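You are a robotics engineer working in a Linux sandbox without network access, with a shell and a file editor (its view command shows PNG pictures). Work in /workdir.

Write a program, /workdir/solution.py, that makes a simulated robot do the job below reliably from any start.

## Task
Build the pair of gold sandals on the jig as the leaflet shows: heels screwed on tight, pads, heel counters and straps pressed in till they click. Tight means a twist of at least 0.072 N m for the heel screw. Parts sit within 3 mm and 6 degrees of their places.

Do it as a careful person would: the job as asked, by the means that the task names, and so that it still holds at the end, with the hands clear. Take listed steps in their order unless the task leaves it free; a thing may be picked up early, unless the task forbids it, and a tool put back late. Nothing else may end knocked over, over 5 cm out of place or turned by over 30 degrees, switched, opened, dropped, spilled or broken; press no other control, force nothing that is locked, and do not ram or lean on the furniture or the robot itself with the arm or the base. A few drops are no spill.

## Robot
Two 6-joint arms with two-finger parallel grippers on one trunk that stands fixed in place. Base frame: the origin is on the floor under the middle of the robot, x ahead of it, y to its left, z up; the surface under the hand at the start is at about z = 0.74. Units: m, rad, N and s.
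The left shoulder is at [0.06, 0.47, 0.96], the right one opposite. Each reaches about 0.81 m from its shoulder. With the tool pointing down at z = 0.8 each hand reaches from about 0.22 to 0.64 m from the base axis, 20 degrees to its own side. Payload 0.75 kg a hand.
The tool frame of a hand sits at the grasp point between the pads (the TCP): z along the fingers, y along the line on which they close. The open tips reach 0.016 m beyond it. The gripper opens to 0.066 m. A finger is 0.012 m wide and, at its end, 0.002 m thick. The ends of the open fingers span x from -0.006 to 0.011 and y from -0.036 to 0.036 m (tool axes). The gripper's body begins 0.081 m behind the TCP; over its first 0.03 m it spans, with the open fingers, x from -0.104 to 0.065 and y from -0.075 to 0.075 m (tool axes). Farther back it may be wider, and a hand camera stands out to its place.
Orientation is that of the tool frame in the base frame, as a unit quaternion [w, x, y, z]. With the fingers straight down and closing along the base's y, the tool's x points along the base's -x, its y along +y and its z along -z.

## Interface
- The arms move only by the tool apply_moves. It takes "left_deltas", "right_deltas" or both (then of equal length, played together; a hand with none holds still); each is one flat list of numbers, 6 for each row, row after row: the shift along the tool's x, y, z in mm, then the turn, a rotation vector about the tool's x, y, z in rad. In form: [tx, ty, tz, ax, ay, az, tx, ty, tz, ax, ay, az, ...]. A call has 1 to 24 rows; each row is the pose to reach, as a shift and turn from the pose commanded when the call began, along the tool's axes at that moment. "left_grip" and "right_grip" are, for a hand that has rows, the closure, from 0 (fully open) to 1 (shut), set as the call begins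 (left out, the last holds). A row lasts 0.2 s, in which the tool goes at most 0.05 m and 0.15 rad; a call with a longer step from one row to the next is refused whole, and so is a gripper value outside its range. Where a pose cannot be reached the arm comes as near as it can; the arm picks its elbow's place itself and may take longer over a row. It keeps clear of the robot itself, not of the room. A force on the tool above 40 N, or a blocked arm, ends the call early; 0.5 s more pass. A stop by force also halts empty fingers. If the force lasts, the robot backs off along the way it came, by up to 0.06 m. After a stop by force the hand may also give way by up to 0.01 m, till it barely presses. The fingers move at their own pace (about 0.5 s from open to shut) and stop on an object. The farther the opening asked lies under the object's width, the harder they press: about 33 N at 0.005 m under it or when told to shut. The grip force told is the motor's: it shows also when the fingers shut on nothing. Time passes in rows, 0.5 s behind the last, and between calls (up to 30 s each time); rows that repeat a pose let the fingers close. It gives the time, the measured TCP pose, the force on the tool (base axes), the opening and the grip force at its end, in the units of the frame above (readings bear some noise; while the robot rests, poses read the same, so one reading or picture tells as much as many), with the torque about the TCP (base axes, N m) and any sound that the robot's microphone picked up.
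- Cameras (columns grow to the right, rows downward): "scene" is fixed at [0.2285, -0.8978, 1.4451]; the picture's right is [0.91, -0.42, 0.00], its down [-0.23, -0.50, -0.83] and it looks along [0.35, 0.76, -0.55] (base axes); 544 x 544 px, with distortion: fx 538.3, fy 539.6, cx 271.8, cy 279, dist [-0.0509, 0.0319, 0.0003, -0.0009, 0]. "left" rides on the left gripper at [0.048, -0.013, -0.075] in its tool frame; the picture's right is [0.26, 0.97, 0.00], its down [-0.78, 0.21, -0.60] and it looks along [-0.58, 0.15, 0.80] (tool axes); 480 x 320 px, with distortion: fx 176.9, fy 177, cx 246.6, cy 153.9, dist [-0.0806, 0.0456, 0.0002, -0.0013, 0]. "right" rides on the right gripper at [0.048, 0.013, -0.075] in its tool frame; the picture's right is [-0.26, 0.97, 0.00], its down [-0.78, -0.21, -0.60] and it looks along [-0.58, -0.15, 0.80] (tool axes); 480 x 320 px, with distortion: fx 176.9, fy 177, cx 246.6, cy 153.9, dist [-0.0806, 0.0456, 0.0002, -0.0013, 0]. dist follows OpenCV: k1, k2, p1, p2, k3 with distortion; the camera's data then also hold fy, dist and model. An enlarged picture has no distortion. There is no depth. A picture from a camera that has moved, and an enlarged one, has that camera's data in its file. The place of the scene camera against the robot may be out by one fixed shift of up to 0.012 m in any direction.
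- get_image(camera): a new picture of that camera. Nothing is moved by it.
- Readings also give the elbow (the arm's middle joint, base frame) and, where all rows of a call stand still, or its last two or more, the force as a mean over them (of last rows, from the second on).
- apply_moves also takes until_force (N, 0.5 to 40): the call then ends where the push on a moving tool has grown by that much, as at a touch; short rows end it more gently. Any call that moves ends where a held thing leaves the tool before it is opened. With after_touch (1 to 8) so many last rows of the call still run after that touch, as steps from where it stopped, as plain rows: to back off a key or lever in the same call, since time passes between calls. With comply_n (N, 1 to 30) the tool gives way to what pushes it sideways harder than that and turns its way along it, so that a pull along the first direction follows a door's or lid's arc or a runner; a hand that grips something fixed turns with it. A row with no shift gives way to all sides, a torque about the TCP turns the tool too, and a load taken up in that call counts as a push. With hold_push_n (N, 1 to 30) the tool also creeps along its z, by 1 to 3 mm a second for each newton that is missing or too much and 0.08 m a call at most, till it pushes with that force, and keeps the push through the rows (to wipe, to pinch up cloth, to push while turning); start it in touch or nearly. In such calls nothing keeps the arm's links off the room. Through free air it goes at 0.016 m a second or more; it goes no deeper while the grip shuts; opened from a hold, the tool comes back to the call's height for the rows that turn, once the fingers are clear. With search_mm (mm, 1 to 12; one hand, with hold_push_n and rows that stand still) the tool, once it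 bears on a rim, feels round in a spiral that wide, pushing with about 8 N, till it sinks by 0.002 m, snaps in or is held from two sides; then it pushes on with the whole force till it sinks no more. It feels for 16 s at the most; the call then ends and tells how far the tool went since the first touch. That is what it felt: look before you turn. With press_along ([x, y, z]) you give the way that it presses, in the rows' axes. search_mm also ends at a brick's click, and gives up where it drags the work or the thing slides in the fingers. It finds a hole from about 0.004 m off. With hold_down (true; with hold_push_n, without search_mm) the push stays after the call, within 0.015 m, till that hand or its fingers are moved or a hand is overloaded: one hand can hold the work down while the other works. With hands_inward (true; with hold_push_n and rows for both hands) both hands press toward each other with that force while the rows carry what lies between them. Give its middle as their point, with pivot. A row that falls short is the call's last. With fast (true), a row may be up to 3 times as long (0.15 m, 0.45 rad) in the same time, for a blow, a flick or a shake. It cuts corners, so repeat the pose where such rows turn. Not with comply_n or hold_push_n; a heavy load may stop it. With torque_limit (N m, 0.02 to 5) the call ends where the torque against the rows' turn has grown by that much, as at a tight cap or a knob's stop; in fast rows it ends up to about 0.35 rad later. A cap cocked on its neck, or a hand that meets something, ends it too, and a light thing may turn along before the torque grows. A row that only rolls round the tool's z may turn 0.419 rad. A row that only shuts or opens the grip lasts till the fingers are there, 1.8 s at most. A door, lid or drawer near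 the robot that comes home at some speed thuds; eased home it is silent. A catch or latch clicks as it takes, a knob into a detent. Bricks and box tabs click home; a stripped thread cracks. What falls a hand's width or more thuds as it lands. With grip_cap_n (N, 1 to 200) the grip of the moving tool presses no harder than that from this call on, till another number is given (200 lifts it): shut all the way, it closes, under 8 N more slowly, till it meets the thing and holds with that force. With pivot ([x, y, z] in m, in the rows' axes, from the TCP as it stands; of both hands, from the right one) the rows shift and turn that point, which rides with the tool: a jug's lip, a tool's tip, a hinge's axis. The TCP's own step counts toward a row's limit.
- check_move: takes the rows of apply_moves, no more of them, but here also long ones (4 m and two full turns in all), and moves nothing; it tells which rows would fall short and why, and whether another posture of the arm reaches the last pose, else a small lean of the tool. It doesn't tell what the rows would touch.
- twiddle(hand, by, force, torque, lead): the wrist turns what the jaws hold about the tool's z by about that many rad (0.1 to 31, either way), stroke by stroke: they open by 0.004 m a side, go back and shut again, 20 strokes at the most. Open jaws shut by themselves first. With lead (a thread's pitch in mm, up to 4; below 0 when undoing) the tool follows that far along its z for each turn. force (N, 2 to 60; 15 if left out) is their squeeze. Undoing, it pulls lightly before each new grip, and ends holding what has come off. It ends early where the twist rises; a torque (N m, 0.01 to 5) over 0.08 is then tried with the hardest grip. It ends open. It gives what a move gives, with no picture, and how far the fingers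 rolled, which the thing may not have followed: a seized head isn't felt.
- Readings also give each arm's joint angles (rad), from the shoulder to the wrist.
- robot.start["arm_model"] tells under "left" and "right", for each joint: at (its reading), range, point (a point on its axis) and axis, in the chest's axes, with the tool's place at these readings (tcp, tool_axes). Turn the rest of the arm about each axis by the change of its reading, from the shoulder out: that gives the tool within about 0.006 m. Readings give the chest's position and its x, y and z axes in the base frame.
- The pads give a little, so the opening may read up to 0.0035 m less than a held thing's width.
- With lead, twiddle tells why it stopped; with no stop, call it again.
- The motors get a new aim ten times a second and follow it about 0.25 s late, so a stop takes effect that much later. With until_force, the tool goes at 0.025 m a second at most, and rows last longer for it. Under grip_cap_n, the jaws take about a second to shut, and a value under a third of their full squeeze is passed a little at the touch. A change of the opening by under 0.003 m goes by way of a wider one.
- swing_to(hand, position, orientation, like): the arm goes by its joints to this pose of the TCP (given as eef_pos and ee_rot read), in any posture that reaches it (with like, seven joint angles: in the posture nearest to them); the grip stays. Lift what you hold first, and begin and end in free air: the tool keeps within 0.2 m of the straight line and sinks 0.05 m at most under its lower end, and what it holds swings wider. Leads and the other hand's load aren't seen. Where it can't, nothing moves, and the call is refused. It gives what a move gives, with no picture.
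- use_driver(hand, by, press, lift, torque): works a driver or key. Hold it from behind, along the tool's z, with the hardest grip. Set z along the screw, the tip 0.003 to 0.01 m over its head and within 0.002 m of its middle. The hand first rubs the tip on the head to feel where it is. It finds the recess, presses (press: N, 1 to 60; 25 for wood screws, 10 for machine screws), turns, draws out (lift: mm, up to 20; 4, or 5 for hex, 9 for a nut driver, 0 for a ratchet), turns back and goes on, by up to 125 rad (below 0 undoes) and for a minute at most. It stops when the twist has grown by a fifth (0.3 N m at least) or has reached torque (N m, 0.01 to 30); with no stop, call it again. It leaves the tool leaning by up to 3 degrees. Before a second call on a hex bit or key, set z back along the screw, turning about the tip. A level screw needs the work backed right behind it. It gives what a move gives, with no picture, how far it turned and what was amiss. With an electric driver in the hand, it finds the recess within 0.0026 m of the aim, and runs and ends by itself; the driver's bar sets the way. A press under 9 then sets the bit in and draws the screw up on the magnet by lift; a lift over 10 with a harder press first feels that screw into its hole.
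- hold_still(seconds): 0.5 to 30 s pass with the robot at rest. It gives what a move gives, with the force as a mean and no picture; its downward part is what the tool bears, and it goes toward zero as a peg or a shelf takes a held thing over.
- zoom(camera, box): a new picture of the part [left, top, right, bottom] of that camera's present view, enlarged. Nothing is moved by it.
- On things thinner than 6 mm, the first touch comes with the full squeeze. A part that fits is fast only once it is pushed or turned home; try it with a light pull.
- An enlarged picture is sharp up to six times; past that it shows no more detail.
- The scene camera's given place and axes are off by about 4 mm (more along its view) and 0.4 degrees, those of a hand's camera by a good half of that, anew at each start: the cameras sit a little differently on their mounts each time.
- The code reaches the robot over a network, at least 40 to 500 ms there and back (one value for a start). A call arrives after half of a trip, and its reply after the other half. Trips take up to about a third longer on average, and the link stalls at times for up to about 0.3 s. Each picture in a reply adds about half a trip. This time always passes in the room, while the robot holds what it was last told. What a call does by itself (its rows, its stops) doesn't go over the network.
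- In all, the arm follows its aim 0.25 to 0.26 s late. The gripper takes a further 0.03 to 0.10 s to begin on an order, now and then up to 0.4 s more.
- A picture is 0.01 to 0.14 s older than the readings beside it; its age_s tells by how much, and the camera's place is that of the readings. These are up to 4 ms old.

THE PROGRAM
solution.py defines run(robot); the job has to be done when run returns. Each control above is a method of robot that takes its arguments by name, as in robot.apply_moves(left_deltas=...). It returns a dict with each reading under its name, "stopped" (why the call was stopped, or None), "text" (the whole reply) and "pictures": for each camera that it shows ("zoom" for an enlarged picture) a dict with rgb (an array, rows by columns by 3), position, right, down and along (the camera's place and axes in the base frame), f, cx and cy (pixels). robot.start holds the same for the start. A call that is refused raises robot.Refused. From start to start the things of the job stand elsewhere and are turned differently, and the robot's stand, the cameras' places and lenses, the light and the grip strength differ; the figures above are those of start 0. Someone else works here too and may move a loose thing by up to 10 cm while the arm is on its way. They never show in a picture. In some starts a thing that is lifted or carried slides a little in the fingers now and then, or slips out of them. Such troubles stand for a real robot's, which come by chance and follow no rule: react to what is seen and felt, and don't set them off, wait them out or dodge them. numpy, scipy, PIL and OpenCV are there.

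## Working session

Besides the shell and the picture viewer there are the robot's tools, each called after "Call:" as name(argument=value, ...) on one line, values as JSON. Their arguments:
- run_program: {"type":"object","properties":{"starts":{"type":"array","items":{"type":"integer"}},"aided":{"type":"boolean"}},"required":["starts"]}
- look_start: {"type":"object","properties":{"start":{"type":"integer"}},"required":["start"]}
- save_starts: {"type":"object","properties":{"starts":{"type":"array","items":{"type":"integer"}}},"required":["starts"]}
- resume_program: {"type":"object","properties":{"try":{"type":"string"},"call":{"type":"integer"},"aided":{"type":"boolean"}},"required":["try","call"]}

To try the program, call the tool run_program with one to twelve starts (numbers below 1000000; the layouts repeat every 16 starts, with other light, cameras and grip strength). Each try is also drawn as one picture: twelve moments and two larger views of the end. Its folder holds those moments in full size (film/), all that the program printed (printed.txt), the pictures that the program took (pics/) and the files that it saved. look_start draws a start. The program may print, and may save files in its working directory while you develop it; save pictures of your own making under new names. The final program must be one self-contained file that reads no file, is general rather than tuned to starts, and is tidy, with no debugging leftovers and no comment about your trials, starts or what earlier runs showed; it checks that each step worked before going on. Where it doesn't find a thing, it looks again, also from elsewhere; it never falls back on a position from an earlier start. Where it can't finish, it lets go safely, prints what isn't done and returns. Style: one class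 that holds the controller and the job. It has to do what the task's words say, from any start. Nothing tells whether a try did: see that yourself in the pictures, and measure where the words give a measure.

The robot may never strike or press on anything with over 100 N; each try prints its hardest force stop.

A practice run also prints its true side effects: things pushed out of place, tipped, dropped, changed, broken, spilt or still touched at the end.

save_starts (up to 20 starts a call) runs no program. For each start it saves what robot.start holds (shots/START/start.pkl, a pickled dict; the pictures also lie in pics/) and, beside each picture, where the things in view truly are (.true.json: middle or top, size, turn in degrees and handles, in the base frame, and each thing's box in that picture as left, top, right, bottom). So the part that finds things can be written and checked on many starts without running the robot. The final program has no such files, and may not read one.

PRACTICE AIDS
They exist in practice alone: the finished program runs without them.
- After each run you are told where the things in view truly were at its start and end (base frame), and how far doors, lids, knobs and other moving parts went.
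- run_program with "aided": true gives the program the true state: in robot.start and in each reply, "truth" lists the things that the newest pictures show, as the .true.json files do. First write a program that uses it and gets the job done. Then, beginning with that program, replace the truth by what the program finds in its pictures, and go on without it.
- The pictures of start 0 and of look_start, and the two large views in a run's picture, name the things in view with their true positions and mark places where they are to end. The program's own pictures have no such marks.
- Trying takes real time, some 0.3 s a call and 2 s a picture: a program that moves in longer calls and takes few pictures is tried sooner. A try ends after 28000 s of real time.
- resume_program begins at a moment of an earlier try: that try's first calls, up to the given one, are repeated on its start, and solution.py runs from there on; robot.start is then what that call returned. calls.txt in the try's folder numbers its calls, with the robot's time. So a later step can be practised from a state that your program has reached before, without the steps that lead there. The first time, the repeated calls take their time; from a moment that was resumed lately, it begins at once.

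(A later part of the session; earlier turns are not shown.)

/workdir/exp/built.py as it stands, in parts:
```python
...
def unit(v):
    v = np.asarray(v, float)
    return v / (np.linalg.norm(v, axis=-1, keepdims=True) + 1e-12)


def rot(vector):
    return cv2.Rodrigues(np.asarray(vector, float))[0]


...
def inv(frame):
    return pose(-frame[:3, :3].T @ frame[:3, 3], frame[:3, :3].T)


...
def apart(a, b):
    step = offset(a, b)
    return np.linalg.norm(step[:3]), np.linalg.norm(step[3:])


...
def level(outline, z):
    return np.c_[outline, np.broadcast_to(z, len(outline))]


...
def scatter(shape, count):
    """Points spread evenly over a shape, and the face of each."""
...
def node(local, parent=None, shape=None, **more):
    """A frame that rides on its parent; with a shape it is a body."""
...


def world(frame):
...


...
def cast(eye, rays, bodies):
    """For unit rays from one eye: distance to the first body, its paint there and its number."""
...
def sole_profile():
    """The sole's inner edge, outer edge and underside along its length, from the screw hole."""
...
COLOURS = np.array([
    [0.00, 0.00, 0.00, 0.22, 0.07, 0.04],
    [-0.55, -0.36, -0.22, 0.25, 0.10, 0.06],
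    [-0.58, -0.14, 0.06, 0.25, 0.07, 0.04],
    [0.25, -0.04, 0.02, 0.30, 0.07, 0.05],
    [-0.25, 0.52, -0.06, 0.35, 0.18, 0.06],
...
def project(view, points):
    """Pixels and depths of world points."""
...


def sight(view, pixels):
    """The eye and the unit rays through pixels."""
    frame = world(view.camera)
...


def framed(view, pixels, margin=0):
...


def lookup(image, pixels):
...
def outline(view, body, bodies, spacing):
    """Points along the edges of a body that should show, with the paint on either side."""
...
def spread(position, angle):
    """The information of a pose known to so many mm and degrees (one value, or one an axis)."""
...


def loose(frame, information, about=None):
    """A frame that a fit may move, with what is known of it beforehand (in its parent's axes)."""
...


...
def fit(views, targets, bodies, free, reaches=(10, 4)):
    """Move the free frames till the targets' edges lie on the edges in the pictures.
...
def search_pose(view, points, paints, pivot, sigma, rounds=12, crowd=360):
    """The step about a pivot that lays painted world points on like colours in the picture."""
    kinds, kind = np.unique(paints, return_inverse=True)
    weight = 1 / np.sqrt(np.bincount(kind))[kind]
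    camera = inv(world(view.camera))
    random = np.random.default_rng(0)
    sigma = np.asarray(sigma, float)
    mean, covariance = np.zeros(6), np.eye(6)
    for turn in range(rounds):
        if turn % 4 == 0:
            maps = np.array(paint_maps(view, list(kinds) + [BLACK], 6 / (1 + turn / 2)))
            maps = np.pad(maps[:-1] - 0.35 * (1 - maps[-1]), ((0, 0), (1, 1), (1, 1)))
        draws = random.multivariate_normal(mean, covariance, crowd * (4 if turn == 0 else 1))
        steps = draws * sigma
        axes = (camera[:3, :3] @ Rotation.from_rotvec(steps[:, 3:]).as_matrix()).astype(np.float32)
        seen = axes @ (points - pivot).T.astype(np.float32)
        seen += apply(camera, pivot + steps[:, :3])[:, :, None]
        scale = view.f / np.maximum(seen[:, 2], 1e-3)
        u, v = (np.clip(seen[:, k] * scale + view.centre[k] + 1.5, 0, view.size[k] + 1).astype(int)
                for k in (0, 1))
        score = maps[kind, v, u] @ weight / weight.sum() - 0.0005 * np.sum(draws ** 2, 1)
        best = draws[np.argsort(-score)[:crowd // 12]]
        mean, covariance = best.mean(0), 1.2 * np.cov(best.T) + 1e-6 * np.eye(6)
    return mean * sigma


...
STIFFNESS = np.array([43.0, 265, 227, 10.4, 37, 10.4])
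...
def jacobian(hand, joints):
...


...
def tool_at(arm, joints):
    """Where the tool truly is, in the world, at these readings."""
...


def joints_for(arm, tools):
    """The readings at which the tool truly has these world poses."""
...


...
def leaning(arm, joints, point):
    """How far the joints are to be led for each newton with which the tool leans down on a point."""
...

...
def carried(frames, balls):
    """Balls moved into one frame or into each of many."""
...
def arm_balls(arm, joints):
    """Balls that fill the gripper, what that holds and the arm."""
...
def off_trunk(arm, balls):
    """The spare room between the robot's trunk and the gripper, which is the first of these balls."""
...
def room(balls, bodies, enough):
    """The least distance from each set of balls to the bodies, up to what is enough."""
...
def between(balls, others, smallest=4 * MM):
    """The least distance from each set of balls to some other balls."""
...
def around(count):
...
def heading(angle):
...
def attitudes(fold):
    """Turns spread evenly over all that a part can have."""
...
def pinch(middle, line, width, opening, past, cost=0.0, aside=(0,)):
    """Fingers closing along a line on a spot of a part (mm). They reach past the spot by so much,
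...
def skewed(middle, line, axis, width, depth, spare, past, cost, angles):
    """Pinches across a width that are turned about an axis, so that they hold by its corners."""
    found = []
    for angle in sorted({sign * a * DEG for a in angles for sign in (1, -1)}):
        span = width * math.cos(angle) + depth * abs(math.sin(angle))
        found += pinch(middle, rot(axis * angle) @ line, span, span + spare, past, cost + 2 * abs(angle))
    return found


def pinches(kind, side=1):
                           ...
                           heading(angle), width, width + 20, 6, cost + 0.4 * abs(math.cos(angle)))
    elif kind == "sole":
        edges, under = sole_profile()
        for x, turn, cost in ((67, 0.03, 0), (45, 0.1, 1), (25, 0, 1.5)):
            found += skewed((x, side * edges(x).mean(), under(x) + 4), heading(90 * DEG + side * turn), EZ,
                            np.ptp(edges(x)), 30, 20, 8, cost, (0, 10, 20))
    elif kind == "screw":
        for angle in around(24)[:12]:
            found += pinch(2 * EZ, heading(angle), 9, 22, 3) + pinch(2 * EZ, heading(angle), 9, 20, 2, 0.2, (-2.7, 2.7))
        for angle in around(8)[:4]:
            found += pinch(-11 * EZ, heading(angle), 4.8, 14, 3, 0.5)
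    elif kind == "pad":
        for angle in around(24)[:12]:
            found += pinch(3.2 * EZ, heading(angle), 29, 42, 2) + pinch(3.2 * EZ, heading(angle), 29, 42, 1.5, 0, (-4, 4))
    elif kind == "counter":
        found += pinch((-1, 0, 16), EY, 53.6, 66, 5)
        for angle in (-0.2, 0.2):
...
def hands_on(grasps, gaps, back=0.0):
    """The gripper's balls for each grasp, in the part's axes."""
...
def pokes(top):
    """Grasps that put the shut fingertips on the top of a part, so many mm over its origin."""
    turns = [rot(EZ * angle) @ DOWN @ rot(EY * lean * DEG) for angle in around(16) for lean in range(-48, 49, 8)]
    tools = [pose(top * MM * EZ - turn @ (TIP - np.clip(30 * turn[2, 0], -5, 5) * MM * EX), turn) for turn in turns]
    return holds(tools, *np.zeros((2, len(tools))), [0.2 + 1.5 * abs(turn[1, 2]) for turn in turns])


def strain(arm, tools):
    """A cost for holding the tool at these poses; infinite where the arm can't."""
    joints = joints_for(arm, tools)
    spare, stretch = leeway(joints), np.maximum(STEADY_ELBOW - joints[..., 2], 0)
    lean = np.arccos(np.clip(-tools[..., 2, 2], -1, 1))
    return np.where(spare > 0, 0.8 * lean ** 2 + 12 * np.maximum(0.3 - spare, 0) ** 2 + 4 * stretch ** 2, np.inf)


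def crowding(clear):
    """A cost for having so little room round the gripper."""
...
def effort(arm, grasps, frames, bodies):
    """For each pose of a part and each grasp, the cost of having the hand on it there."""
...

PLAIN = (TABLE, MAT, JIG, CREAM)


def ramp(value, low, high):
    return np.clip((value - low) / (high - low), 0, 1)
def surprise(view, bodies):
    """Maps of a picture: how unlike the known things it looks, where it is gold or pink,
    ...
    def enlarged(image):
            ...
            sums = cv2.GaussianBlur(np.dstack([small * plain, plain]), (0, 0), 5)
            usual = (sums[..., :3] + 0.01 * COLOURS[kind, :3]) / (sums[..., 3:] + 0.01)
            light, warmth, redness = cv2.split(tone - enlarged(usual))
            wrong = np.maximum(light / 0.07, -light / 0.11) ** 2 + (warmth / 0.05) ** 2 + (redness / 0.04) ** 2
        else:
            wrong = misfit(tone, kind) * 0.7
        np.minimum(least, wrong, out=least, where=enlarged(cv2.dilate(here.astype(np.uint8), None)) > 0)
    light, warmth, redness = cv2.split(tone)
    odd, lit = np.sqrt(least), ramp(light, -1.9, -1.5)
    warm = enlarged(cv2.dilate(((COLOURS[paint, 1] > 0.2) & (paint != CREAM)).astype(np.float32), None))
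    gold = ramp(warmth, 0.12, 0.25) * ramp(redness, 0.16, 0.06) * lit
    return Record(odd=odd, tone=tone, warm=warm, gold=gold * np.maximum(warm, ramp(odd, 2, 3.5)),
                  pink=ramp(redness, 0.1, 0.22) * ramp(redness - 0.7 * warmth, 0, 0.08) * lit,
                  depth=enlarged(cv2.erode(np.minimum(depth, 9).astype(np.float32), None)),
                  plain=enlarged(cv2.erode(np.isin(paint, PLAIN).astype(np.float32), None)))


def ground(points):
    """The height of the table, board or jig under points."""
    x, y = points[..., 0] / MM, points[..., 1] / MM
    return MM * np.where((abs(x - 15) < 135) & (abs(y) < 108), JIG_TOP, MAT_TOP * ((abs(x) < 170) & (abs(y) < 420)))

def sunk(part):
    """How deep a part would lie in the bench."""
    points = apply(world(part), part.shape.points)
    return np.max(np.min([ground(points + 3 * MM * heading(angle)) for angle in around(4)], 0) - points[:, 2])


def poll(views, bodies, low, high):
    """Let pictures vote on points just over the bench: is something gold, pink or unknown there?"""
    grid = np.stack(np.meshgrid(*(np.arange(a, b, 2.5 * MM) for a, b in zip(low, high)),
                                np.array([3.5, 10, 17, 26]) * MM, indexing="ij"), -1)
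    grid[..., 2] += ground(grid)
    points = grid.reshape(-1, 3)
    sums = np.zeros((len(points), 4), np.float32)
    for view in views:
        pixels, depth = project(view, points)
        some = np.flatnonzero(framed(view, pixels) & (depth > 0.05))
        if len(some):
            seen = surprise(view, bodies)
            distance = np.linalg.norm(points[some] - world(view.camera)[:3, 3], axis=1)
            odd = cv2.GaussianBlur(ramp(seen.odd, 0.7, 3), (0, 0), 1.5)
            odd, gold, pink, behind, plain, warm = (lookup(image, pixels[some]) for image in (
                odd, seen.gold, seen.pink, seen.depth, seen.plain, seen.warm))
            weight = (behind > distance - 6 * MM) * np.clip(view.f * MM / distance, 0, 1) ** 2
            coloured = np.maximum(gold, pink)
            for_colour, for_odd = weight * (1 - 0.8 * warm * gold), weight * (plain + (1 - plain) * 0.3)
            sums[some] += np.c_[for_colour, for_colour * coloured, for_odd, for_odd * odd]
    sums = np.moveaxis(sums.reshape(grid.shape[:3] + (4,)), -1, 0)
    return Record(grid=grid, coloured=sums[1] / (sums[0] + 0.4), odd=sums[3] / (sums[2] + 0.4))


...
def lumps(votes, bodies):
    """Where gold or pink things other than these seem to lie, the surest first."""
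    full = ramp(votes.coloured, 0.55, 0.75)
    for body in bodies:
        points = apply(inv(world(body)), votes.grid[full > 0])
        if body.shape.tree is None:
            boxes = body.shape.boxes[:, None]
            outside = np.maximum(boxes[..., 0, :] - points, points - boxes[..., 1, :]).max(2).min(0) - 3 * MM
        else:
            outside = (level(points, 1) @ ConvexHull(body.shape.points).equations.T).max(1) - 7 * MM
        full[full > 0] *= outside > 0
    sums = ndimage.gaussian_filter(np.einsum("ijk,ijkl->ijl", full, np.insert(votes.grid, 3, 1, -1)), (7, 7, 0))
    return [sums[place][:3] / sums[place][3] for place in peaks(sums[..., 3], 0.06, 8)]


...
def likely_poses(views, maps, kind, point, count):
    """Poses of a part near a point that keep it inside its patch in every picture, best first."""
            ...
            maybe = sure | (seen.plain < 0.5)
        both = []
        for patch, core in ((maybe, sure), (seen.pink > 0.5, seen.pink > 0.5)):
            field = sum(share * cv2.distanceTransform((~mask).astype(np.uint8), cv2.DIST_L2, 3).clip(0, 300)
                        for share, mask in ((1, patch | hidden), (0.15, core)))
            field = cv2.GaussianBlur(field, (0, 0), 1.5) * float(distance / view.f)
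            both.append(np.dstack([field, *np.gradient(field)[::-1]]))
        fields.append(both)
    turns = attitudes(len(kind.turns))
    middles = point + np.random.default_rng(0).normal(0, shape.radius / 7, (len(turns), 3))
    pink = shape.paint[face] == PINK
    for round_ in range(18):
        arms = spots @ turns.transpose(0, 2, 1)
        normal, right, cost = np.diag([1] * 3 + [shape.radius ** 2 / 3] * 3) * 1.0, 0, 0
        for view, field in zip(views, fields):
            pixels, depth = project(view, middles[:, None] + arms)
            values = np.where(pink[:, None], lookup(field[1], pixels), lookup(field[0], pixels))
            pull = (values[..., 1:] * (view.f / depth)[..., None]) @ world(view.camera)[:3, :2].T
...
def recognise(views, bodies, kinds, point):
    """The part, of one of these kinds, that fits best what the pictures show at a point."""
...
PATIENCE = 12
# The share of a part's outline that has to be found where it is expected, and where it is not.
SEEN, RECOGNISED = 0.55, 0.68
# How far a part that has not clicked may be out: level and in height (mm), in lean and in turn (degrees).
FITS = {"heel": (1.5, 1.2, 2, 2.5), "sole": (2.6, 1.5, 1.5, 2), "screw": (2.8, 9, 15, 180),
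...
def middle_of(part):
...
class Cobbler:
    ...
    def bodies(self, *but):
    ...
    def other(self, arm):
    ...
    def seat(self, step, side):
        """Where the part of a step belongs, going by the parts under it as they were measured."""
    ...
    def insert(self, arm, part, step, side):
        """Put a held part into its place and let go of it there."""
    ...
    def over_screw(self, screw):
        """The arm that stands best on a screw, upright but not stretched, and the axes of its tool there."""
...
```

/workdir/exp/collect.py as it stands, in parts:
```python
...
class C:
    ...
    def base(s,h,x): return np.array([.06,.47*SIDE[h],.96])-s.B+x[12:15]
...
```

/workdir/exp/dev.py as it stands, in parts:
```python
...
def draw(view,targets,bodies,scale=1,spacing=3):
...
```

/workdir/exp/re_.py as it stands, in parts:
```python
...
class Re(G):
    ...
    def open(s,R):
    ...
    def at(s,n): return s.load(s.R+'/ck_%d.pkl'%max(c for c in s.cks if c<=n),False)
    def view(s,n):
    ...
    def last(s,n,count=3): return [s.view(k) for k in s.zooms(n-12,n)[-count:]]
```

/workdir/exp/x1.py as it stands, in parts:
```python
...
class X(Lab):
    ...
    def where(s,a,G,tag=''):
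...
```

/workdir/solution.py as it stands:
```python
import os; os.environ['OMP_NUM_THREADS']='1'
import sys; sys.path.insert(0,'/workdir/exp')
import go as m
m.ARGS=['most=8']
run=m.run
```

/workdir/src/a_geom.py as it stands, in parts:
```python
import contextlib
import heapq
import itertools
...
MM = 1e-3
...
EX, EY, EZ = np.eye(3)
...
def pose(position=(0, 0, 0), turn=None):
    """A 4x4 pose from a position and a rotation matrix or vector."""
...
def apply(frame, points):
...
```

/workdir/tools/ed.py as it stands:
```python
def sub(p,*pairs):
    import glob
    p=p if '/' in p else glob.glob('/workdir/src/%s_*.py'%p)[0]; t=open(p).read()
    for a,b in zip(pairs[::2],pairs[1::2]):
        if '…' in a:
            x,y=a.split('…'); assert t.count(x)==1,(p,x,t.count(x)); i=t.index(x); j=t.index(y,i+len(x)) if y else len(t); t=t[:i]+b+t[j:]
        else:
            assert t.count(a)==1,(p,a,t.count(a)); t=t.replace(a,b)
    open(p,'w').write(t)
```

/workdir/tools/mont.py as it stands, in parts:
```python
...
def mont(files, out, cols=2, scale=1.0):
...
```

View /workdir/tmp/a.png

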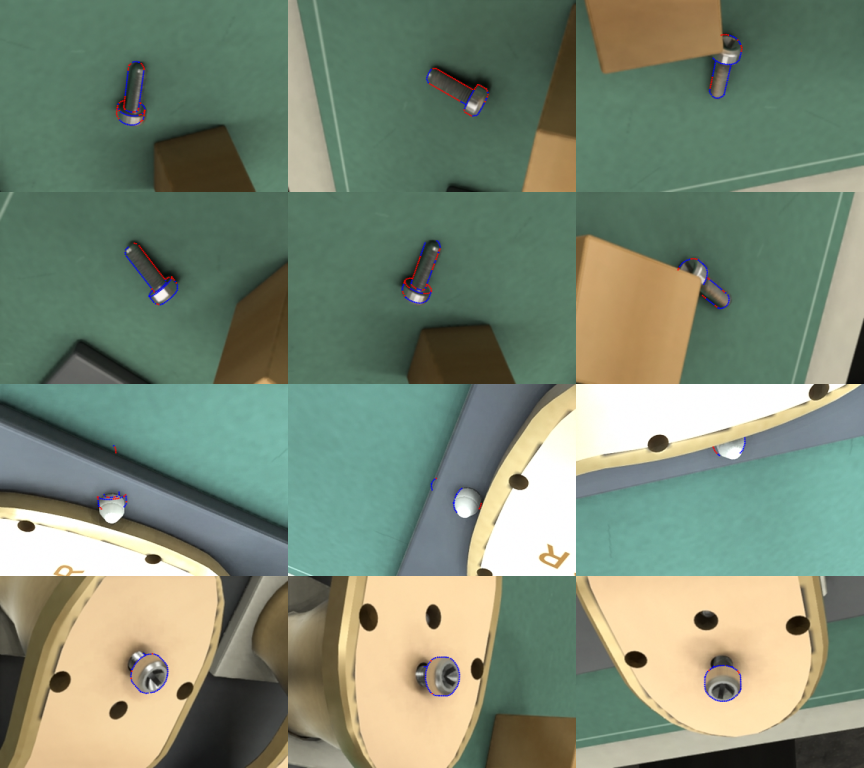

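```bash
cd /workdir; cat > exp/ex.py <<'E'
# re-run recognise on the examine calls of runs
from re_ import *
s=Re('058_start37'); out=[]
def novelty(V,bodies,part):
    o=[]
    for v in V:
        px=project(v,carried(world(part),level(scatter(part.shape,150)[0],0))[:,:3])[0]; px=px[framed(v,px)]
        own=cast(*sight(v,px),[part]+bodies+v.blinds)[2]==0
        o+=list(lookup(ramp(surprise(v,bodies).odd,1.5,3),px[own]))
    return np.sum(o)/(len(o)+1)
for R in sys.argv[1:]:
    s.open(R); seen=[]
    for l in open(s.R+'/log.txt'):
        m=re.match(r'#(\d+) t\d+  examine \[(.*?)\] (.*)',l)
        if not m: continue
        n=int(m[1]); p=np.array(m[2].split(),float)*MM
        if any(np.linalg.norm(p-q)<.005 for q in seen) and m[3]=='None': continue
        seen.append(p); nx=[c for c in s.cks if c>=n]
        if not nx: continue
        s.at(nx[0]); V=s.last(n); small=V[0].f>800
        name=None
        if m[3]!='None':
            name=m[3].split("'")[1]; q=np.array(re.search(r'\[(.*?)\]',m[3])[1].split(','),float)*MM
            s.parts=[x for x in s.parts if np.linalg.norm(world(x)[:3,3]-q)>.003]
        kinds=[s.kinds[name]] if name else [s.kinds[k] for k in (['screw','pad'] if small else [['wide','bow','heel','counter'][n%4]])]
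        f=recognise(V,s.bodies(),kinds,p); print(R[-2:],n,name,f.kind.name,'%.2f %.2f'%(f.share,novelty(V,s.bodies(),f)),(middle_of(f)*1e3).round(),flush=True)
E
cd exp; (python ex.py 058_start{28,30,31,32,33,34} > ../tmp/ex1.txt &  python ex.py 058_start{35,37,39,40,41,43} > ../tmp/ex2.txt; wait); cat ../tmp/ex[12].txt > ../tmp/ex.txt; wc -l ../tmp/ex.txt; grep -v None ../tmp/ex.txt | sort -k5 -n | head -8; grep -v None ../tmp/ex.txt | sort -k6 -n | head -8; grep None ../tmp/ex.txt | sort -k5 -n -r | head -24
```

```text
380 ../tmp/ex.txt
40 137 counter counter 0.29 0.74 [-156. -369.   22.]
31 141 counter counter 0.37 0.47 [ -54. -288.   35.]
34 537 screw screw 0.60 0.36 [  72. -102.   16.]
37 932 screw screw 0.61 0.91 [ 39. 344.  12.]
30 134 heel heel 0.63 0.76 [ 84. 277.  33.]
37 1251 screw screw 0.67 0.88 [ 38. 344.  12.]
37 898 screw screw 0.68 0.88 [-118.  159.   12.]
40 1117 screw screw 0.68 0.86 [-118.  160.   13.]
34 537 screw screw 0.60 0.36 [  72. -102.   16.]
34 173 screw screw 0.93 0.37 [-58. 521.   9.]
30 189 screw screw 0.76 0.38 [275. 267.   8.]
40 191 screw screw 0.93 0.41 [-194.  160.   10.]
30 182 screw screw 0.93 0.42 [262. 387.   7.]
35 184 screw screw 0.91 0.42 [ 33. 463.   9.]
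32 184 screw screw 0.93 0.45 [152. 511.   9.]
31 141 counter counter 0.37 0.47 [ -54. -288.   35.]
34 1742 None pad 0.97 0.09 [-125.  285.   21.]
35 1342 None pad 0.96 0.55 [-125.  285.   20.]
37 499 None pad 0.95 0.11 [-125.  285.   20.]
34 1812 None pad 0.95 0.10 [-124. -285.   21.]
37 552 None pad 0.94 0.13 [-125.  285.   20.]
35 1478 None pad 0.94 0.25 [-125.  285.   20.]
35 1139 None pad 0.94 0.09 [-125. -285.   21.]
35 419 None screw 0.91 0.56 [-76. -55.  69.]
31 962 None screw 0.91 0.55 [-76. -55.  68.]
33 2677 None bow 0.90 0.11 [  95. -315.   31.]
34 419 None screw 0.89 0.55 [-75. -55.  68.]
37 478 None screw 0.66 0.83 [-118.  159.   12.]
33 2053 None bow 0.66 0.10 [ 27. 422.  72.]
37 447 None screw 0.65 0.89 [-118.  159.   12.]
34 940 None screw 0.60 0.56 [57. 17. 20.]
34 462 None screw 0.60 0.41 [-107.   50.   21.]
35 495 None screw 0.58 0.43 [-109.  -55.   20.]
34 509 None screw 0.58 0.56 [-111.  -45.   24.]
34 1343 None pad 0.58 0.16 [-125.  286.   19.]
37 505 None screw 0.57 0.29 [-108.   54.   27.]
35 1316 None screw 0.57 0.57 [-80. 374.  15.]
34 980 None screw 0.56 0.36 [ 62. -91.  20.]
34 1605 None screw 0.56 0.79 [ 99. 553.   2.]
31 1013 None screw 0.56 0.54 [-111.   56.   22.]
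```

```bash
cd /workdir; python - <<'E'
import sys; sys.path.insert(0,'tools')
from ed import sub
sub('g','''    odd, lit = np.sqrt(least)…def ground''','''    odd, lit = np.sqrt(least), ramp(light, -1.9, -1.5)
    warm, cream = (enlarged(cv2.dilate(mask.astype(np.float32), None))
                   for mask in ((COLOURS[paint, 1] > 0.2) & (paint != CREAM), paint == CREAM))
    insole = cream * (1 - warm) * ramp(odd, 3.5, 2)
    return Record(odd=odd, tone=tone, warm=warm,
                  gold=ramp(warmth, 0.12, 0.25) * ramp(redness, 0.16, 0.06) * lit * (1 - insole),
                  pink=ramp(redness, 0.1, 0.22) * ramp(redness - 0.7 * warmth, 0, 0.08) * lit,
                  depth=enlarged(cv2.erode(np.minimum(depth, 9).astype(np.float32), None)),
                  plain=enlarged(cv2.erode(np.isin(paint, PLAIN).astype(np.float32), None)))


''',
'def trial(…def head_patch','''def trial(views, maps, bodies, kind, frame, reaches=(14, 7, 4), turn=20):
    """A part of this kind fitted to the pictures from a first guess; its share tells how well.

    A fit counts for less where it is hidden, lies inside other things or explains nothing new.
    """
    part = node(frame, shape=kind.shape, kind=kind)
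    cameras = [loose(view.camera, spread(0.3, 0.06)) for view in views]
    result = fit(views, [part], bodies + [part], [loose(part, spread(5, turn))] + cameras, reaches)
    for camera in cameras:
        camera.frame.local = camera.about
    whole = sum(len(outline(view, part, [part], 4).points) for view in views)
    visible = sum(len(trace.points) for trace in result.traces) / max(whole, 1)
    points = apply(part.local, scatter(kind.shape, 100)[0])
    inside = np.mean(room(level(points, 0)[:, None], bodies, 0.0) < -MM)
    new = np.mean([ramp(lookup(seen.odd, project(view, points)[0]), 1.5, 3) for view, seen in zip(views, maps)])
    part.share = (result.found[0] / (result.shown[0] + 8) * (0.78 + 0.42 * new)
                  * ramp(visible, 0, 0.4) * ramp(inside, 0.7, 0.15))
    return part


def recognise(views, bodies, kinds, point):
    """The part, of one of these kinds, that fits best what the pictures show at a point."""
    def best(parts):
        return max(parts, key=lambda part: part.share)

    maps = [surprise(view, bodies) for view in views]
    fitted = functools.partial(trial, views, maps, bodies)
    part = best(fitted(kind, frame) for kind in kinds for frame in likely_poses(views, maps, kind, point, 6))
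    kind, frame = part.kind, part.local
    if kind.name == "heel":
        part = best(fitted(kind, frame @ pose(turn=EZ * angle), (6,)) for angle in around(30))
    if kind.name == "screw" and frame[2, 2] > 0.9:
        return fitted(kind, pose(frame[:3, 3]), turn=0.3)
    return best([part, fitted(kind, part.local, (10, 7, 7, 4))])


''')
sub('a','import heapq','import functools\nimport heapq')
E
sed -n 1,30p src/a_geom.py; python tools/build.py; cd exp;  (python ex.py 058_start{28,30,31,32,33,34} > ../tmp/ex1.txt &  python ex.py 058_start{35,37,39,40,41,43} > ../tmp/ex2.txt; wait); cat ../tmp/ex[12].txt > ../tmp/ex.txt; grep -v None ../tmp/ex.txt | sort -k5 -n | head -12; echo; grep None ../tmp/ex.txt | grep -v "pad.*12[45]" | sort -k5 -n -r | head -16
```

```text
import contextlib
import functools
import heapq
import itertools
import math
import re
from types import SimpleNamespace as Record

import cv2
import numpy as np
from scipy import ndimage
from scipy.interpolate import CubicSpline, PchipInterpolator
from scipy.spatial import ConvexHull, cKDTree
from scipy.spatial.transform import Rotation

MM = 1e-3
DEG = math.pi / 180
EX, EY, EZ = np.eye(3)
HANDS = ("left", "right")
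OTHER = {"left": "right", "right": "left"}
SIDE = {"left": 1.0, "right": -1.0}


# ---------------------------------------------------------------- poses

def unit(v):
    v = np.asarray(v, float)
    return v / (np.linalg.norm(v, axis=-1, keepdims=True) + 1e-12)


34 537 screw screw 0.32 0.36 [  72. -102.   16.]
31 141 counter counter 0.35 0.46 [ -53. -288.   34.]
30 134 heel heel 0.70 0.76 [ 84. 277.  33.]
30 189 screw screw 0.71 0.38 [275. 267.   8.]
37 932 screw screw 0.71 0.91 [ 39. 344.  12.]
37 898 screw screw 0.76 0.88 [-118.  159.   12.]
37 1251 screw screw 0.77 0.88 [ 38. 344.  12.]
40 1111 screw screw 0.78 0.85 [-118.  160.   12.]
40 1117 screw screw 0.78 0.86 [-118.  160.   13.]
37 1244 screw screw 0.80 0.90 [ 38. 343.  12.]
40 756 screw screw 0.80 0.87 [-118.  160.   13.]
28 183 screw screw 0.82 0.57 [ 62. 495.   3.]

31 962 None screw 0.88 0.55 [-76. -55.  68.]
35 419 None screw 0.87 0.56 [-76. -55.  69.]
34 419 None screw 0.87 0.55 [-75. -55.  68.]
33 2677 None bow 0.75 0.11 [  95. -315.   31.]
37 478 None screw 0.74 0.83 [-118.  159.   12.]
37 447 None screw 0.74 0.89 [-118.  159.   12.]
34 1605 None screw 0.62 0.79 [ 99. 553.   2.]
34 1398 None screw 0.61 0.78 [ 95. 555.   2.]
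34 509 None screw 0.58 0.57 [-111.  -44.   24.]
34 462 None screw 0.57 0.41 [-107.   50.   21.]
34 1131 None screw 0.57 0.63 [-154.  366.   15.]
31 1013 None screw 0.57 0.54 [-111.   56.   22.]
35 495 None screw 0.56 0.43 [-109.  -55.   20.]
34 940 None screw 0.56 0.56 [57. 17. 20.]
35 477 None screw 0.54 0.49 [-110.   55.   23.]
31 1032 None screw 0.54 0.50 [-114.  -46.   24.]
```

```bash
cd /workdir; grep -h "^#141 \|^#134 " runs/058_start3[01]/log.txt; cat > exp/t.py <<'E'
from re_ import *
s=Re('058_start37'); ims=[]
for R,n,name in (('058_start31',141,'counter'),('058_start30',134,'heel')):
    s.open(R); s.at(s.cks[0]); l=[l for l in open(s.R+'/log.txt') if l.startswith('#%d '%n)][0]; p=np.array(re.search(r'\[(.*?)\]',l)[1].split(),float)*MM
    old=min(s.parts,key=lambda x:np.linalg.norm(middle_of(x)-p)); s.parts=[x for x in s.parts if x is not old]; K=s.kinds[name]
    V=s.last(n); M=[surprise(v,s.bodies()) for v in V]; print('old',trial(V,M,s.bodies(),K,old.local).share)
    print([('%.2f'%trial(V,M,s.bodies(),K,f).share,round(apart(f,old.local)[1]/DEG)) for f in likely_poses(V,M,K,p,14)])
    f=recognise(V,s.bodies(),[K],p)
    ims+=[draw(v,[f],s.bodies()+[f]) for v in V]
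    if name=='counter':
      for m in M: ims.append((np.dstack([m.warm,ramp(m.odd,1,4),m.gold])*255).astype(np.uint8))
mont(ims,'/workdir/tmp/a.png',3,.6)
E
cd exp; python t.py
```

```text
#134 t137  examine [ 85. 277.  24.] ('heel', array([ 85., 278.,   8.]), 'up 1.00')
#141 t188  examine [ -47. -280.   30.] ('counter', array([ -41., -286.,   16.]), 'up 1.00')
old 0.9391953099211651
[('0.30', 86), ('0.33', 178), ('0.24', 137), ('0.25', 83), ('0.28', 155), ('0.24', 174), ('0.28', 143), ('0.30', 48), ('0.25', 115), ('0.37', 101), ('0.21', 128), ('0.27', 69), ('0.24', 156), ('0.26', 85)]
old 0.9262296185379332
[('0.56', 127), ('0.55', 61), ('0.89', 12), ('0.52', 119), ('0.62', 37), ('0.36', 145), ('0.45', 148), ('0.65', 147), ('0.54', 94), ('0.63', 177), ('0.19', 158), ('0.24', 158), ('0.23', 169), ('0.15', 141)]
```

View /workdir/tmp/a.png

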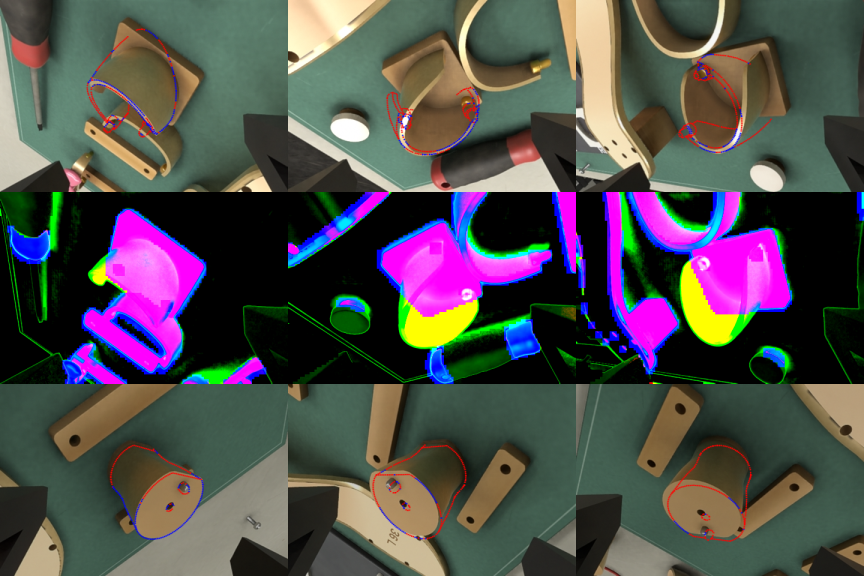

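```bash
cd /workdir; cat > exp/t.py <<'E'
from re_ import *
s=Re('058_start37')
for R,ck in (('31',429),('37',975),('43',433),('28',798),('33',588),('39',519),('41',630),('30',776)):
    s.open('058_start'+R); s.at(ck)
    for side in HANDS:
        sc=node(s.seat('screw',side),shape=s.kinds['screw'].shape); sc.local[2,3]+=.0048; a,axes=s.over_screw(sc); o=s.other(a)
        a.spinning=True; a.gap=.018; q=joints_for(a,pose(world(sc)[:3,3],axes)@pose(-SPINDLE)); B=arm_balls(a,q); a.spinning=False; sole=s.shoes[side]['sole']; o.gap=.002; res=[]
        for x in (140,165,190):
            W=pokes(8); F=world(sole)@pose((x*MM,0,0)); c=W.cost+effort(o,W,F[None],s.bodies(sole))[0]
            r=[(between(arm_balls(o,joints_for(o,F@W.tool[k])),B)*1e3,c[k],np.arccos(-W.tool[k,2,2])/DEG) for k in np.flatnonzero(c<99)]
            res.append(np.round(max(r),0).tolist() if r else None)
        print(int(R)%16,side,a.hand,'lean %.0f j3 %.2f'%(np.arccos(-axes[2,2])/DEG,q[2]),res)
print(sole_profile()[0](np.array([140,165,190])))
E
cd exp; python t.py
```

```text
Traceback (most recent call last):
  File "/workdir/exp/t.py", line 6, in <module>
    sc=node(s.seat('screw',side),shape=s.kinds['screw'].shape); sc.local[2,3]+=.0048; a,axes=s.over_screw(sc); o=s.other(a)
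                                                                                             ~~~~~~~~~~~~^^^^
  File "/workdir/exp/built.py", line 2269, in over_screw
    for lean, arm in itertools.product(np.arange(15), self.free_arms(middle_of(screw))):
                                                      ~~~~~~~~~~~~~~^^^^^^^^^^^^^^^^^^
  File "/workdir/exp/built.py", line 1872, in free_arms
    self.park(arms[1])
    ~~~~~~~~~^^^^^^^^^
  File "/workdir/exp/built.py", line 1701, in park
    self.follow(arm, path, 0.04)
    ~~~~~~~~~~~^^^^^^^^^^^^^^^^^
  File "/workdir/exp/built.py", line 1585, in follow
    self.send(arm, aims + [aims[-1], middle], gap)
    ~~~~~~~~~^^^^^^^^^^^^^^^^^^^^^^^^^^^^^^^^^^^^^
  File "/workdir/exp/built.py", line 1540, in send
    self.play(arm, inv(poses[first]) @ poses[first + 1:first + 25], gap)
    ~~~~~~~~~^^^^^^^^^^^^^^^^^^^^^^^^^^^^^^^^^^^^^^^^^^^^^^^^^^^^^^^^^^^
  File "/workdir/exp/built.py", line 1548, in play
    reply = self.note(self.robot.apply_moves(**order))
                      ~~~~~~~~~~~~~~~~~~~~~~^^^^^^^^^
  File "/workdir/exp/lab.py", line 12, in f
    try: r=getattr(s.r,k)(**a)
           ~~~~~~~^^^^^^^
AttributeError: 'Fake' object has no attribute 'apply_moves'
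```

```bash
cd /workdir/exp; echo "    def park(s,a): pass" >> re_.py; python t.py
```

```text
15 left right lean 8 j3 0.70 [[38.0, 3.0, 48.0], [2.0, 3.0, 48.0], None]
15 right right lean 0 j3 1.14 [None, None, None]
5 left right lean 2 j3 0.89 [None, None, None]
5 right right lean 0 j3 1.36 [None, None, None]
11 left right lean 3 j3 0.79 [[24.0, 2.0, 48.0], [37.0, 2.0, 48.0], [-4.0, 3.0, 48.0]]
11 right right lean 0 j3 1.35 [None, None, None]
12 left left lean 0 j3 1.29 [None, None, None]
12 right right lean 3 j3 0.83 [[6.0, 2.0, 40.0], [32.0, 3.0, 48.0], [-10.0, 3.0, 40.0]]
1 left left lean 0 j3 1.24 [[31.0, 3.0, 40.0], [28.0, 2.0, 48.0], [42.0, 3.0, 48.0]]
1 right right lean 0 j3 1.34 [[14.0, 3.0, 48.0], [27.0, 2.0, 48.0], [42.0, 3.0, 48.0]]
7 left right lean 0 j3 1.23 [[34.0, 3.0, 48.0], [30.0, 2.0, 48.0], [45.0, 3.0, 48.0]]
7 right right lean 0 j3 1.70 [None, None, None]
9 left right lean 0 j3 0.95 [[35.0, 2.0, 48.0], [53.0, 3.0, 48.0], [42.0, 2.0, 48.0]]
9 right right lean 0 j3 1.53 [None, None, None]
14 left right lean 0 j3 1.16 [[47.0, 2.0, 48.0], [65.0, 3.0, 48.0], [68.0, 2.0, 48.0]]
14 right right lean 0 j3 1.69 [[31.0, 3.0, 40.0], [28.0, 3.0, 48.0], [41.0, 3.0, 48.0]]
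[[-35.8  35.8]
 [-32.4  32.6]
 [-25.3  19.1]]
```

```bash
cd /workdir; cp -r src tmp/src_058; python - <<'E'
import sys; sys.path.insert(0,'tools')
from ed import sub
sub('a','''SIDE = {"left": 1.0, "right": -1.0}
''','''SIDE = {"left": 1.0, "right": -1.0}
RANDOM = np.random.default_rng(0)
''')
sub('d','''    random = np.random.default_rng(0)
''','','draws = random.','draws = RANDOM.')
sub('e','''def leaning(…def mount_of''','''def leaning(arm, joints, force, point):
    """How far the joints are to be led for the tool to put a force on a point."""
    lever = point - tool_at(arm, joints)[:3, 3]
    wrench = (np.array([force, np.cross(lever, force)]) @ arm.base[:3, :3]).ravel()
    return jacobian(arm.hand, joints + arm.bias[:6]).T @ wrench / STIFFNESS


''')
sub('f','''def strain(arm, tools):''','''def strain(arm, tools, beyond=0.0):''',
'''np.where(spare > 0, 0.8''','''np.where(spare > -beyond, 0.8''',
'''def effort(…def assorted''','''def effort(arm, grasps, frames, bodies, lenient=False):
    """For each pose of a part and each grasp, the cost of having the hand on it there.

    If lenient, the joints may use up their margins and the fingers may brush other things.
    """
    tools = frames[:, None] @ grasps.tool
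    cost = np.max([strain(arm, way, 0.03 * lenient)
                   for way in (tools, tools @ pose(-0.04 * EZ), pose(0.02 * EZ) @ tools)], 0)
    cost += 0.08 * np.abs(joints_for(arm, tools)[..., 5])
    for row, frame in zip(cost, frames):
        able = np.flatnonzero(row < np.inf)
        for some in np.array_split(able, len(able) // 200 + 1):
            balls = [carried(frame, hands_on(grasps[some], grasps.opening[some], back)) for back in (0, 0.015, 0.04)]
            clear = np.min([room(b + (0, 0, 0, 0.15) * b, bodies, 6 * MM) for b in balls], 0)
            row[some] += np.where(clear > (-1.2 if lenient else 0.4) * MM, 1.5 * (1 - clear / (6 * MM)) ** 2, np.inf)
            row[some[off_trunk(arm, np.array(balls)).min(0) < 0]] = np.inf
    return cost


''','''def crowding(…def effort''','',
'''for lean in range(-48, 49, 8)]''','''for lean in range(-56, 57, 8)]''',
'''pinch(2 * EZ, heading(angle), 9, 20, 2, 0.2, (-2.7, 2.7))''','''pinch(2 * EZ, heading(angle), 9, 17, 2, 0.2, (-2.7, 2.7))''')
sub('g','''    grid[..., 2] += ground(grid)
''','''    grid[..., 2] += support(grid[:, :, :1], [body for body in bodies if CREAM in body.shape.paint])
''','''def sunk(part):''','''def support(points, bodies):
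    """The height at which things that fall from these points meet the bench or one of the bodies."""
    rays = unit(level(points[..., :2].reshape(-1, 2), 0.03) - 9 * EZ)
    return np.maximum(ground(points), (9 + cast(9 * EZ, rays, bodies)[0] * rays[:, 2]).reshape(points.shape[:-1]))


def sunk(part):''',
'''        if body.shape.tree is None:
            boxes = body.shape.boxes[:, None]
            outside = np.maximum(boxes[..., 0, :] - points, points - boxes[..., 1, :]).max(2).min(0) - 3 * MM
''','''        if body.shape.tree is None:
            boxes = body.shape.boxes[:, None]
            outside = np.maximum(boxes[..., 0, :] - points, points - boxes[..., 1, :]).max(2).min(0) - 3 * MM
        elif CREAM in body.shape.paint:
            outside = body.shape.tree.query(points)[0] - 5 * MM
''',
'''    turns = attitudes(len(kind.turns))
    middles = point + np.random.default_rng(0).normal(''','''    turns = rot(RANDOM.normal(0, 1, 3)) @ attitudes(len(kind.turns))
    middles = point + RANDOM.normal(''',
'''    kind, frame = part.kind, part.local
    if kind.name == "heel":''','''    if part.share < RECOGNISED:
        part = best([part] + [fitted(kind, frame) for kind in kinds
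                              for frame in edge_poses(views, bodies, kind, point, 5)])
    kind, frame = part.kind, part.local
    if kind.name == "heel":''',
'''PLAIN = (TABLE, MAT, JIG, CREAM)
''','''PLAIN = (TABLE, MAT, JIG, CREAM)
# The share of a part's outline that has to be found where it is expected, and where it is not.
SEEN, RECOGNISED = 0.55, 0.67
''',
'''    found = []
    for k in np.argsort(cost):
        frame = pose(middles[k]…def trial''','''    return distinct(kind, middles, turns, cost, count)


def distinct(kind, middles, turns, cost, count):
    """The cheapest poses of a part that are turned unlike each other."""
    found = []
    for k in np.argsort(cost):
        if all(np.einsum("kij,ij->k", (other @ kind.turns)[:, :3, :3], turns[k]).max() < 2.85 for other in found):
            found.append(pose(middles[k] - turns[k] @ kind.shape.middle, turns[k]))
        if len(found) == count:
            break
    return found


def strange_edges(view, bodies):
    """For each of eight directions, how far each pixel is from such an edge that no known thing has."""
    rises = [cv2.Sobel(view.smooth, cv2.CV_32F, *order) for order in ((1, 0), (0, 1))]
    edges = cv2.Canny(*(rise.astype(np.int16) for rise in rises), 14, 30, L2gradient=True)
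    direction = np.angle(np.sum((rises[1] - 1j * rises[0]) ** 2, 2)) / 2
    known = np.vstack([np.c_[trace.pixels, trace.normals]
                       for trace in (outline(view, body, bodies, 3) for body in bodies)] + [(-99, -99, 1, 0)])
    rows, columns = np.nonzero(edges)
    gap, nearest = cKDTree(known[:, :2]).query(np.c_[columns, rows])
    across = np.cos(direction[rows, columns] - np.arctan2(known[nearest, 3], known[nearest, 2]))
    edges[rows, columns] = (gap > 5) | (np.abs(across) > 0.3)
    return np.array([cv2.distanceTransform(1 - edges * (np.abs(np.sin(direction - angle / 2)) < 0.35), cv2.DIST_L2, 3)
                     for angle in around(8)])


def edge_poses(views, bodies, kind, point, count):
    """Poses of a part near a point that lay its outline on edges in every picture, best first."""
    shape, fields = kind.shape, [strange_edges(view, bodies) for view in views]
    a, b = shape.points[shape.ends.T] - shape.middle
    bend = np.linalg.norm(np.diff(shape.normals[shape.pair], axis=1), axis=(1, 2))
    chance = np.where(shape.sharp, 1, np.sqrt(bend / 2) + 1e-6)
    total = np.cumsum(chance * np.linalg.norm(b - a, axis=1))
    edge = np.searchsorted(total, (np.arange(150) + 0.5) / 150 * total[-1])
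    spots = a[edge] + (b - a)[edge] * RANDOM.random((150, 1))
    normals = shape.normals[shape.pair[edge].T]

    def cost_of(middles, turns, blur):
        found = shown = 0
        for view, field in zip(views, fields):
            camera = inv(world(view.camera))
            axes, origins = (camera[:3, :3] @ turns).astype(np.float32), apply(camera, middles).astype(np.float32)
            front = [-np.einsum("ki,kij->kj", origins, axes) @ side.T > np.sum(side * spots, 1) for side in normals]
            weight = ((front[0] != front[1]) | front[0] & shape.sharp[edge]) / chance[edge]
            seen, runs = (np.tensordot(axes, v.astype(np.float32), (2, 1)) for v in (spots, (b - a)[edge]))
            seen = (seen[:, :2] + origins[:, :2, None]) / (seen[:, 2:] + origins[:, 2:, None])
            runs = runs[:, :2] - seen * runs[:, 2:]
            direction = (np.arctan2(runs[:, 1], runs[:, 0]) * (8 / math.pi) + 8.5).astype(int) % 8
            u, v = (np.clip(seen[:, k] * view.f + view.centre[k], 0, view.size[k] - 1).astype(int) for k in (0, 1))
            reach = blur * view.f / origins[:, 2:]
            found = found + np.sum(weight * np.maximum(1 - field[direction, v, u] / reach, 0), 1)
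            shown = shown + weight.sum(1)
        return -found / (shown + 10)

    turns = Rotation.random(6000, RANDOM).as_matrix()
    middles = point + RANDOM.normal(0, 4 * MM + shape.radius / 9, (len(turns), 3))
    for stir in np.geomspace(0.2, 0.04, 9):
        cost = np.concatenate([cost_of(middles[k:k + 1000], turns[k:k + 1000], 0.7 * stir * shape.radius + MM)
                               for k in range(0, len(turns), 1000)])
        found = distinct(kind, middles, turns, cost, count)
        best = np.repeat(np.argsort(cost)[:200], 10)
        steps = RANDOM.normal(0, stir, (len(best), 6)) * (np.arange(len(best)) % 10 > 0)[:, None]
        turns = Rotation.from_rotvec(steps[:, 3:]).as_matrix() @ turns[best]
        middles = middles[best] + 0.4 * shape.radius * steps[:, :3]
    return found


''')
sub('j','''# The share of a part's outline that has to be found where it is expected, and where it is not.
SEEN, RECOGNISED = 0.55, 0.68
''','')
E
python tools/build.py; cat > exp/t.py <<'E'
from re_ import *
s=Re('058_start37')
ok=tot=0
for R in sys.argv[1:]:
    s.open(R); o=[]
    for l in open(s.R+'/log.txt'):
        m=re.match(r'#(\d+) t\d+  examine \[(.*?)\] (\(.*)',l)
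        if not m: continue
        n=int(m[1]); p=np.array(m[2].split(),float)*MM; s.at([c for c in s.cks if c>=n][0]); V=s.last(n)
        name=m[3].split("'")[1]; q=np.array(re.search(r'\[(.*?)\]',m[3])[1].split(','),float)*MM; K=s.kinds[name]
        s.parts=[x for x in s.parts if np.linalg.norm(world(x)[:3,3]-q)>.003]; M=[surprise(v,s.bodies()) for v in V]; t=time.time()
        F=edge_poses(V,s.bodies(),K,p,5); t=time.time()-t; sh=[trial(V,M,s.bodies(),K,f).share for f in F]; o.append('%s %.2f/%d'%(name[:2],max(sh),np.argmax(sh))); ok+=max(sh)>.67; tot+=1
    print(R[-2:],'%.1fs'%t,*o,flush=True)
print(ok,tot)
E
cd exp; python t.py 058_start{28,30,31} & python t.py 058_start{33,40,43}; wait
```

```text
33 0.5s he 1.09/0 he 1.07/0 co 0.96/0 bo 1.03/0 bo 1.04/0 wi 0.98/0 wi 1.08/0 sc 1.01/0 sc 1.03/0 co 1.10/0
28 0.5s he 1.11/0 he 1.02/0 co 1.02/0 wi 1.11/0 bo 1.02/0 co 1.04/0 bo 1.12/0 wi 0.98/0 sc 0.89/0 sc 0.82/0 sc 0.95/3
30 0.5s he 1.02/1 co 1.06/0 he 0.91/0 wi 0.91/0 co 1.00/0 bo 0.98/0 wi 1.05/0 bo 1.07/0 sc 0.90/0 sc 0.72/0
40 0.5s he 1.01/0 he 1.08/2 co 1.08/0 wi 1.11/0 co 0.96/0 bo 1.05/0 bo 1.06/0 wi 1.02/0 sc 0.80/0 sc 0.90/0 sc 0.85/1 sc 1.00/0 sc 0.89/0 sc 0.78/0 sc 0.78/0 sc 0.77/0 sc 0.80/0
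31 0.4s he 1.11/0 he 0.97/1 wi 1.08/0 co 0.94/0 co 1.05/0 bo 1.06/0 wi 1.06/0 bo 1.05/1 sc 1.03/0 sc 0.95/0
31 31
43 0.5s he 1.11/0 he 1.05/1 wi 1.06/0 wi 1.08/0 bo 1.13/0 co 1.02/0 co 1.07/0 bo 1.00/0 sc 1.05/0 sc 0.95/0 sc 0.51/0 wi 0.26/1
37 39
```

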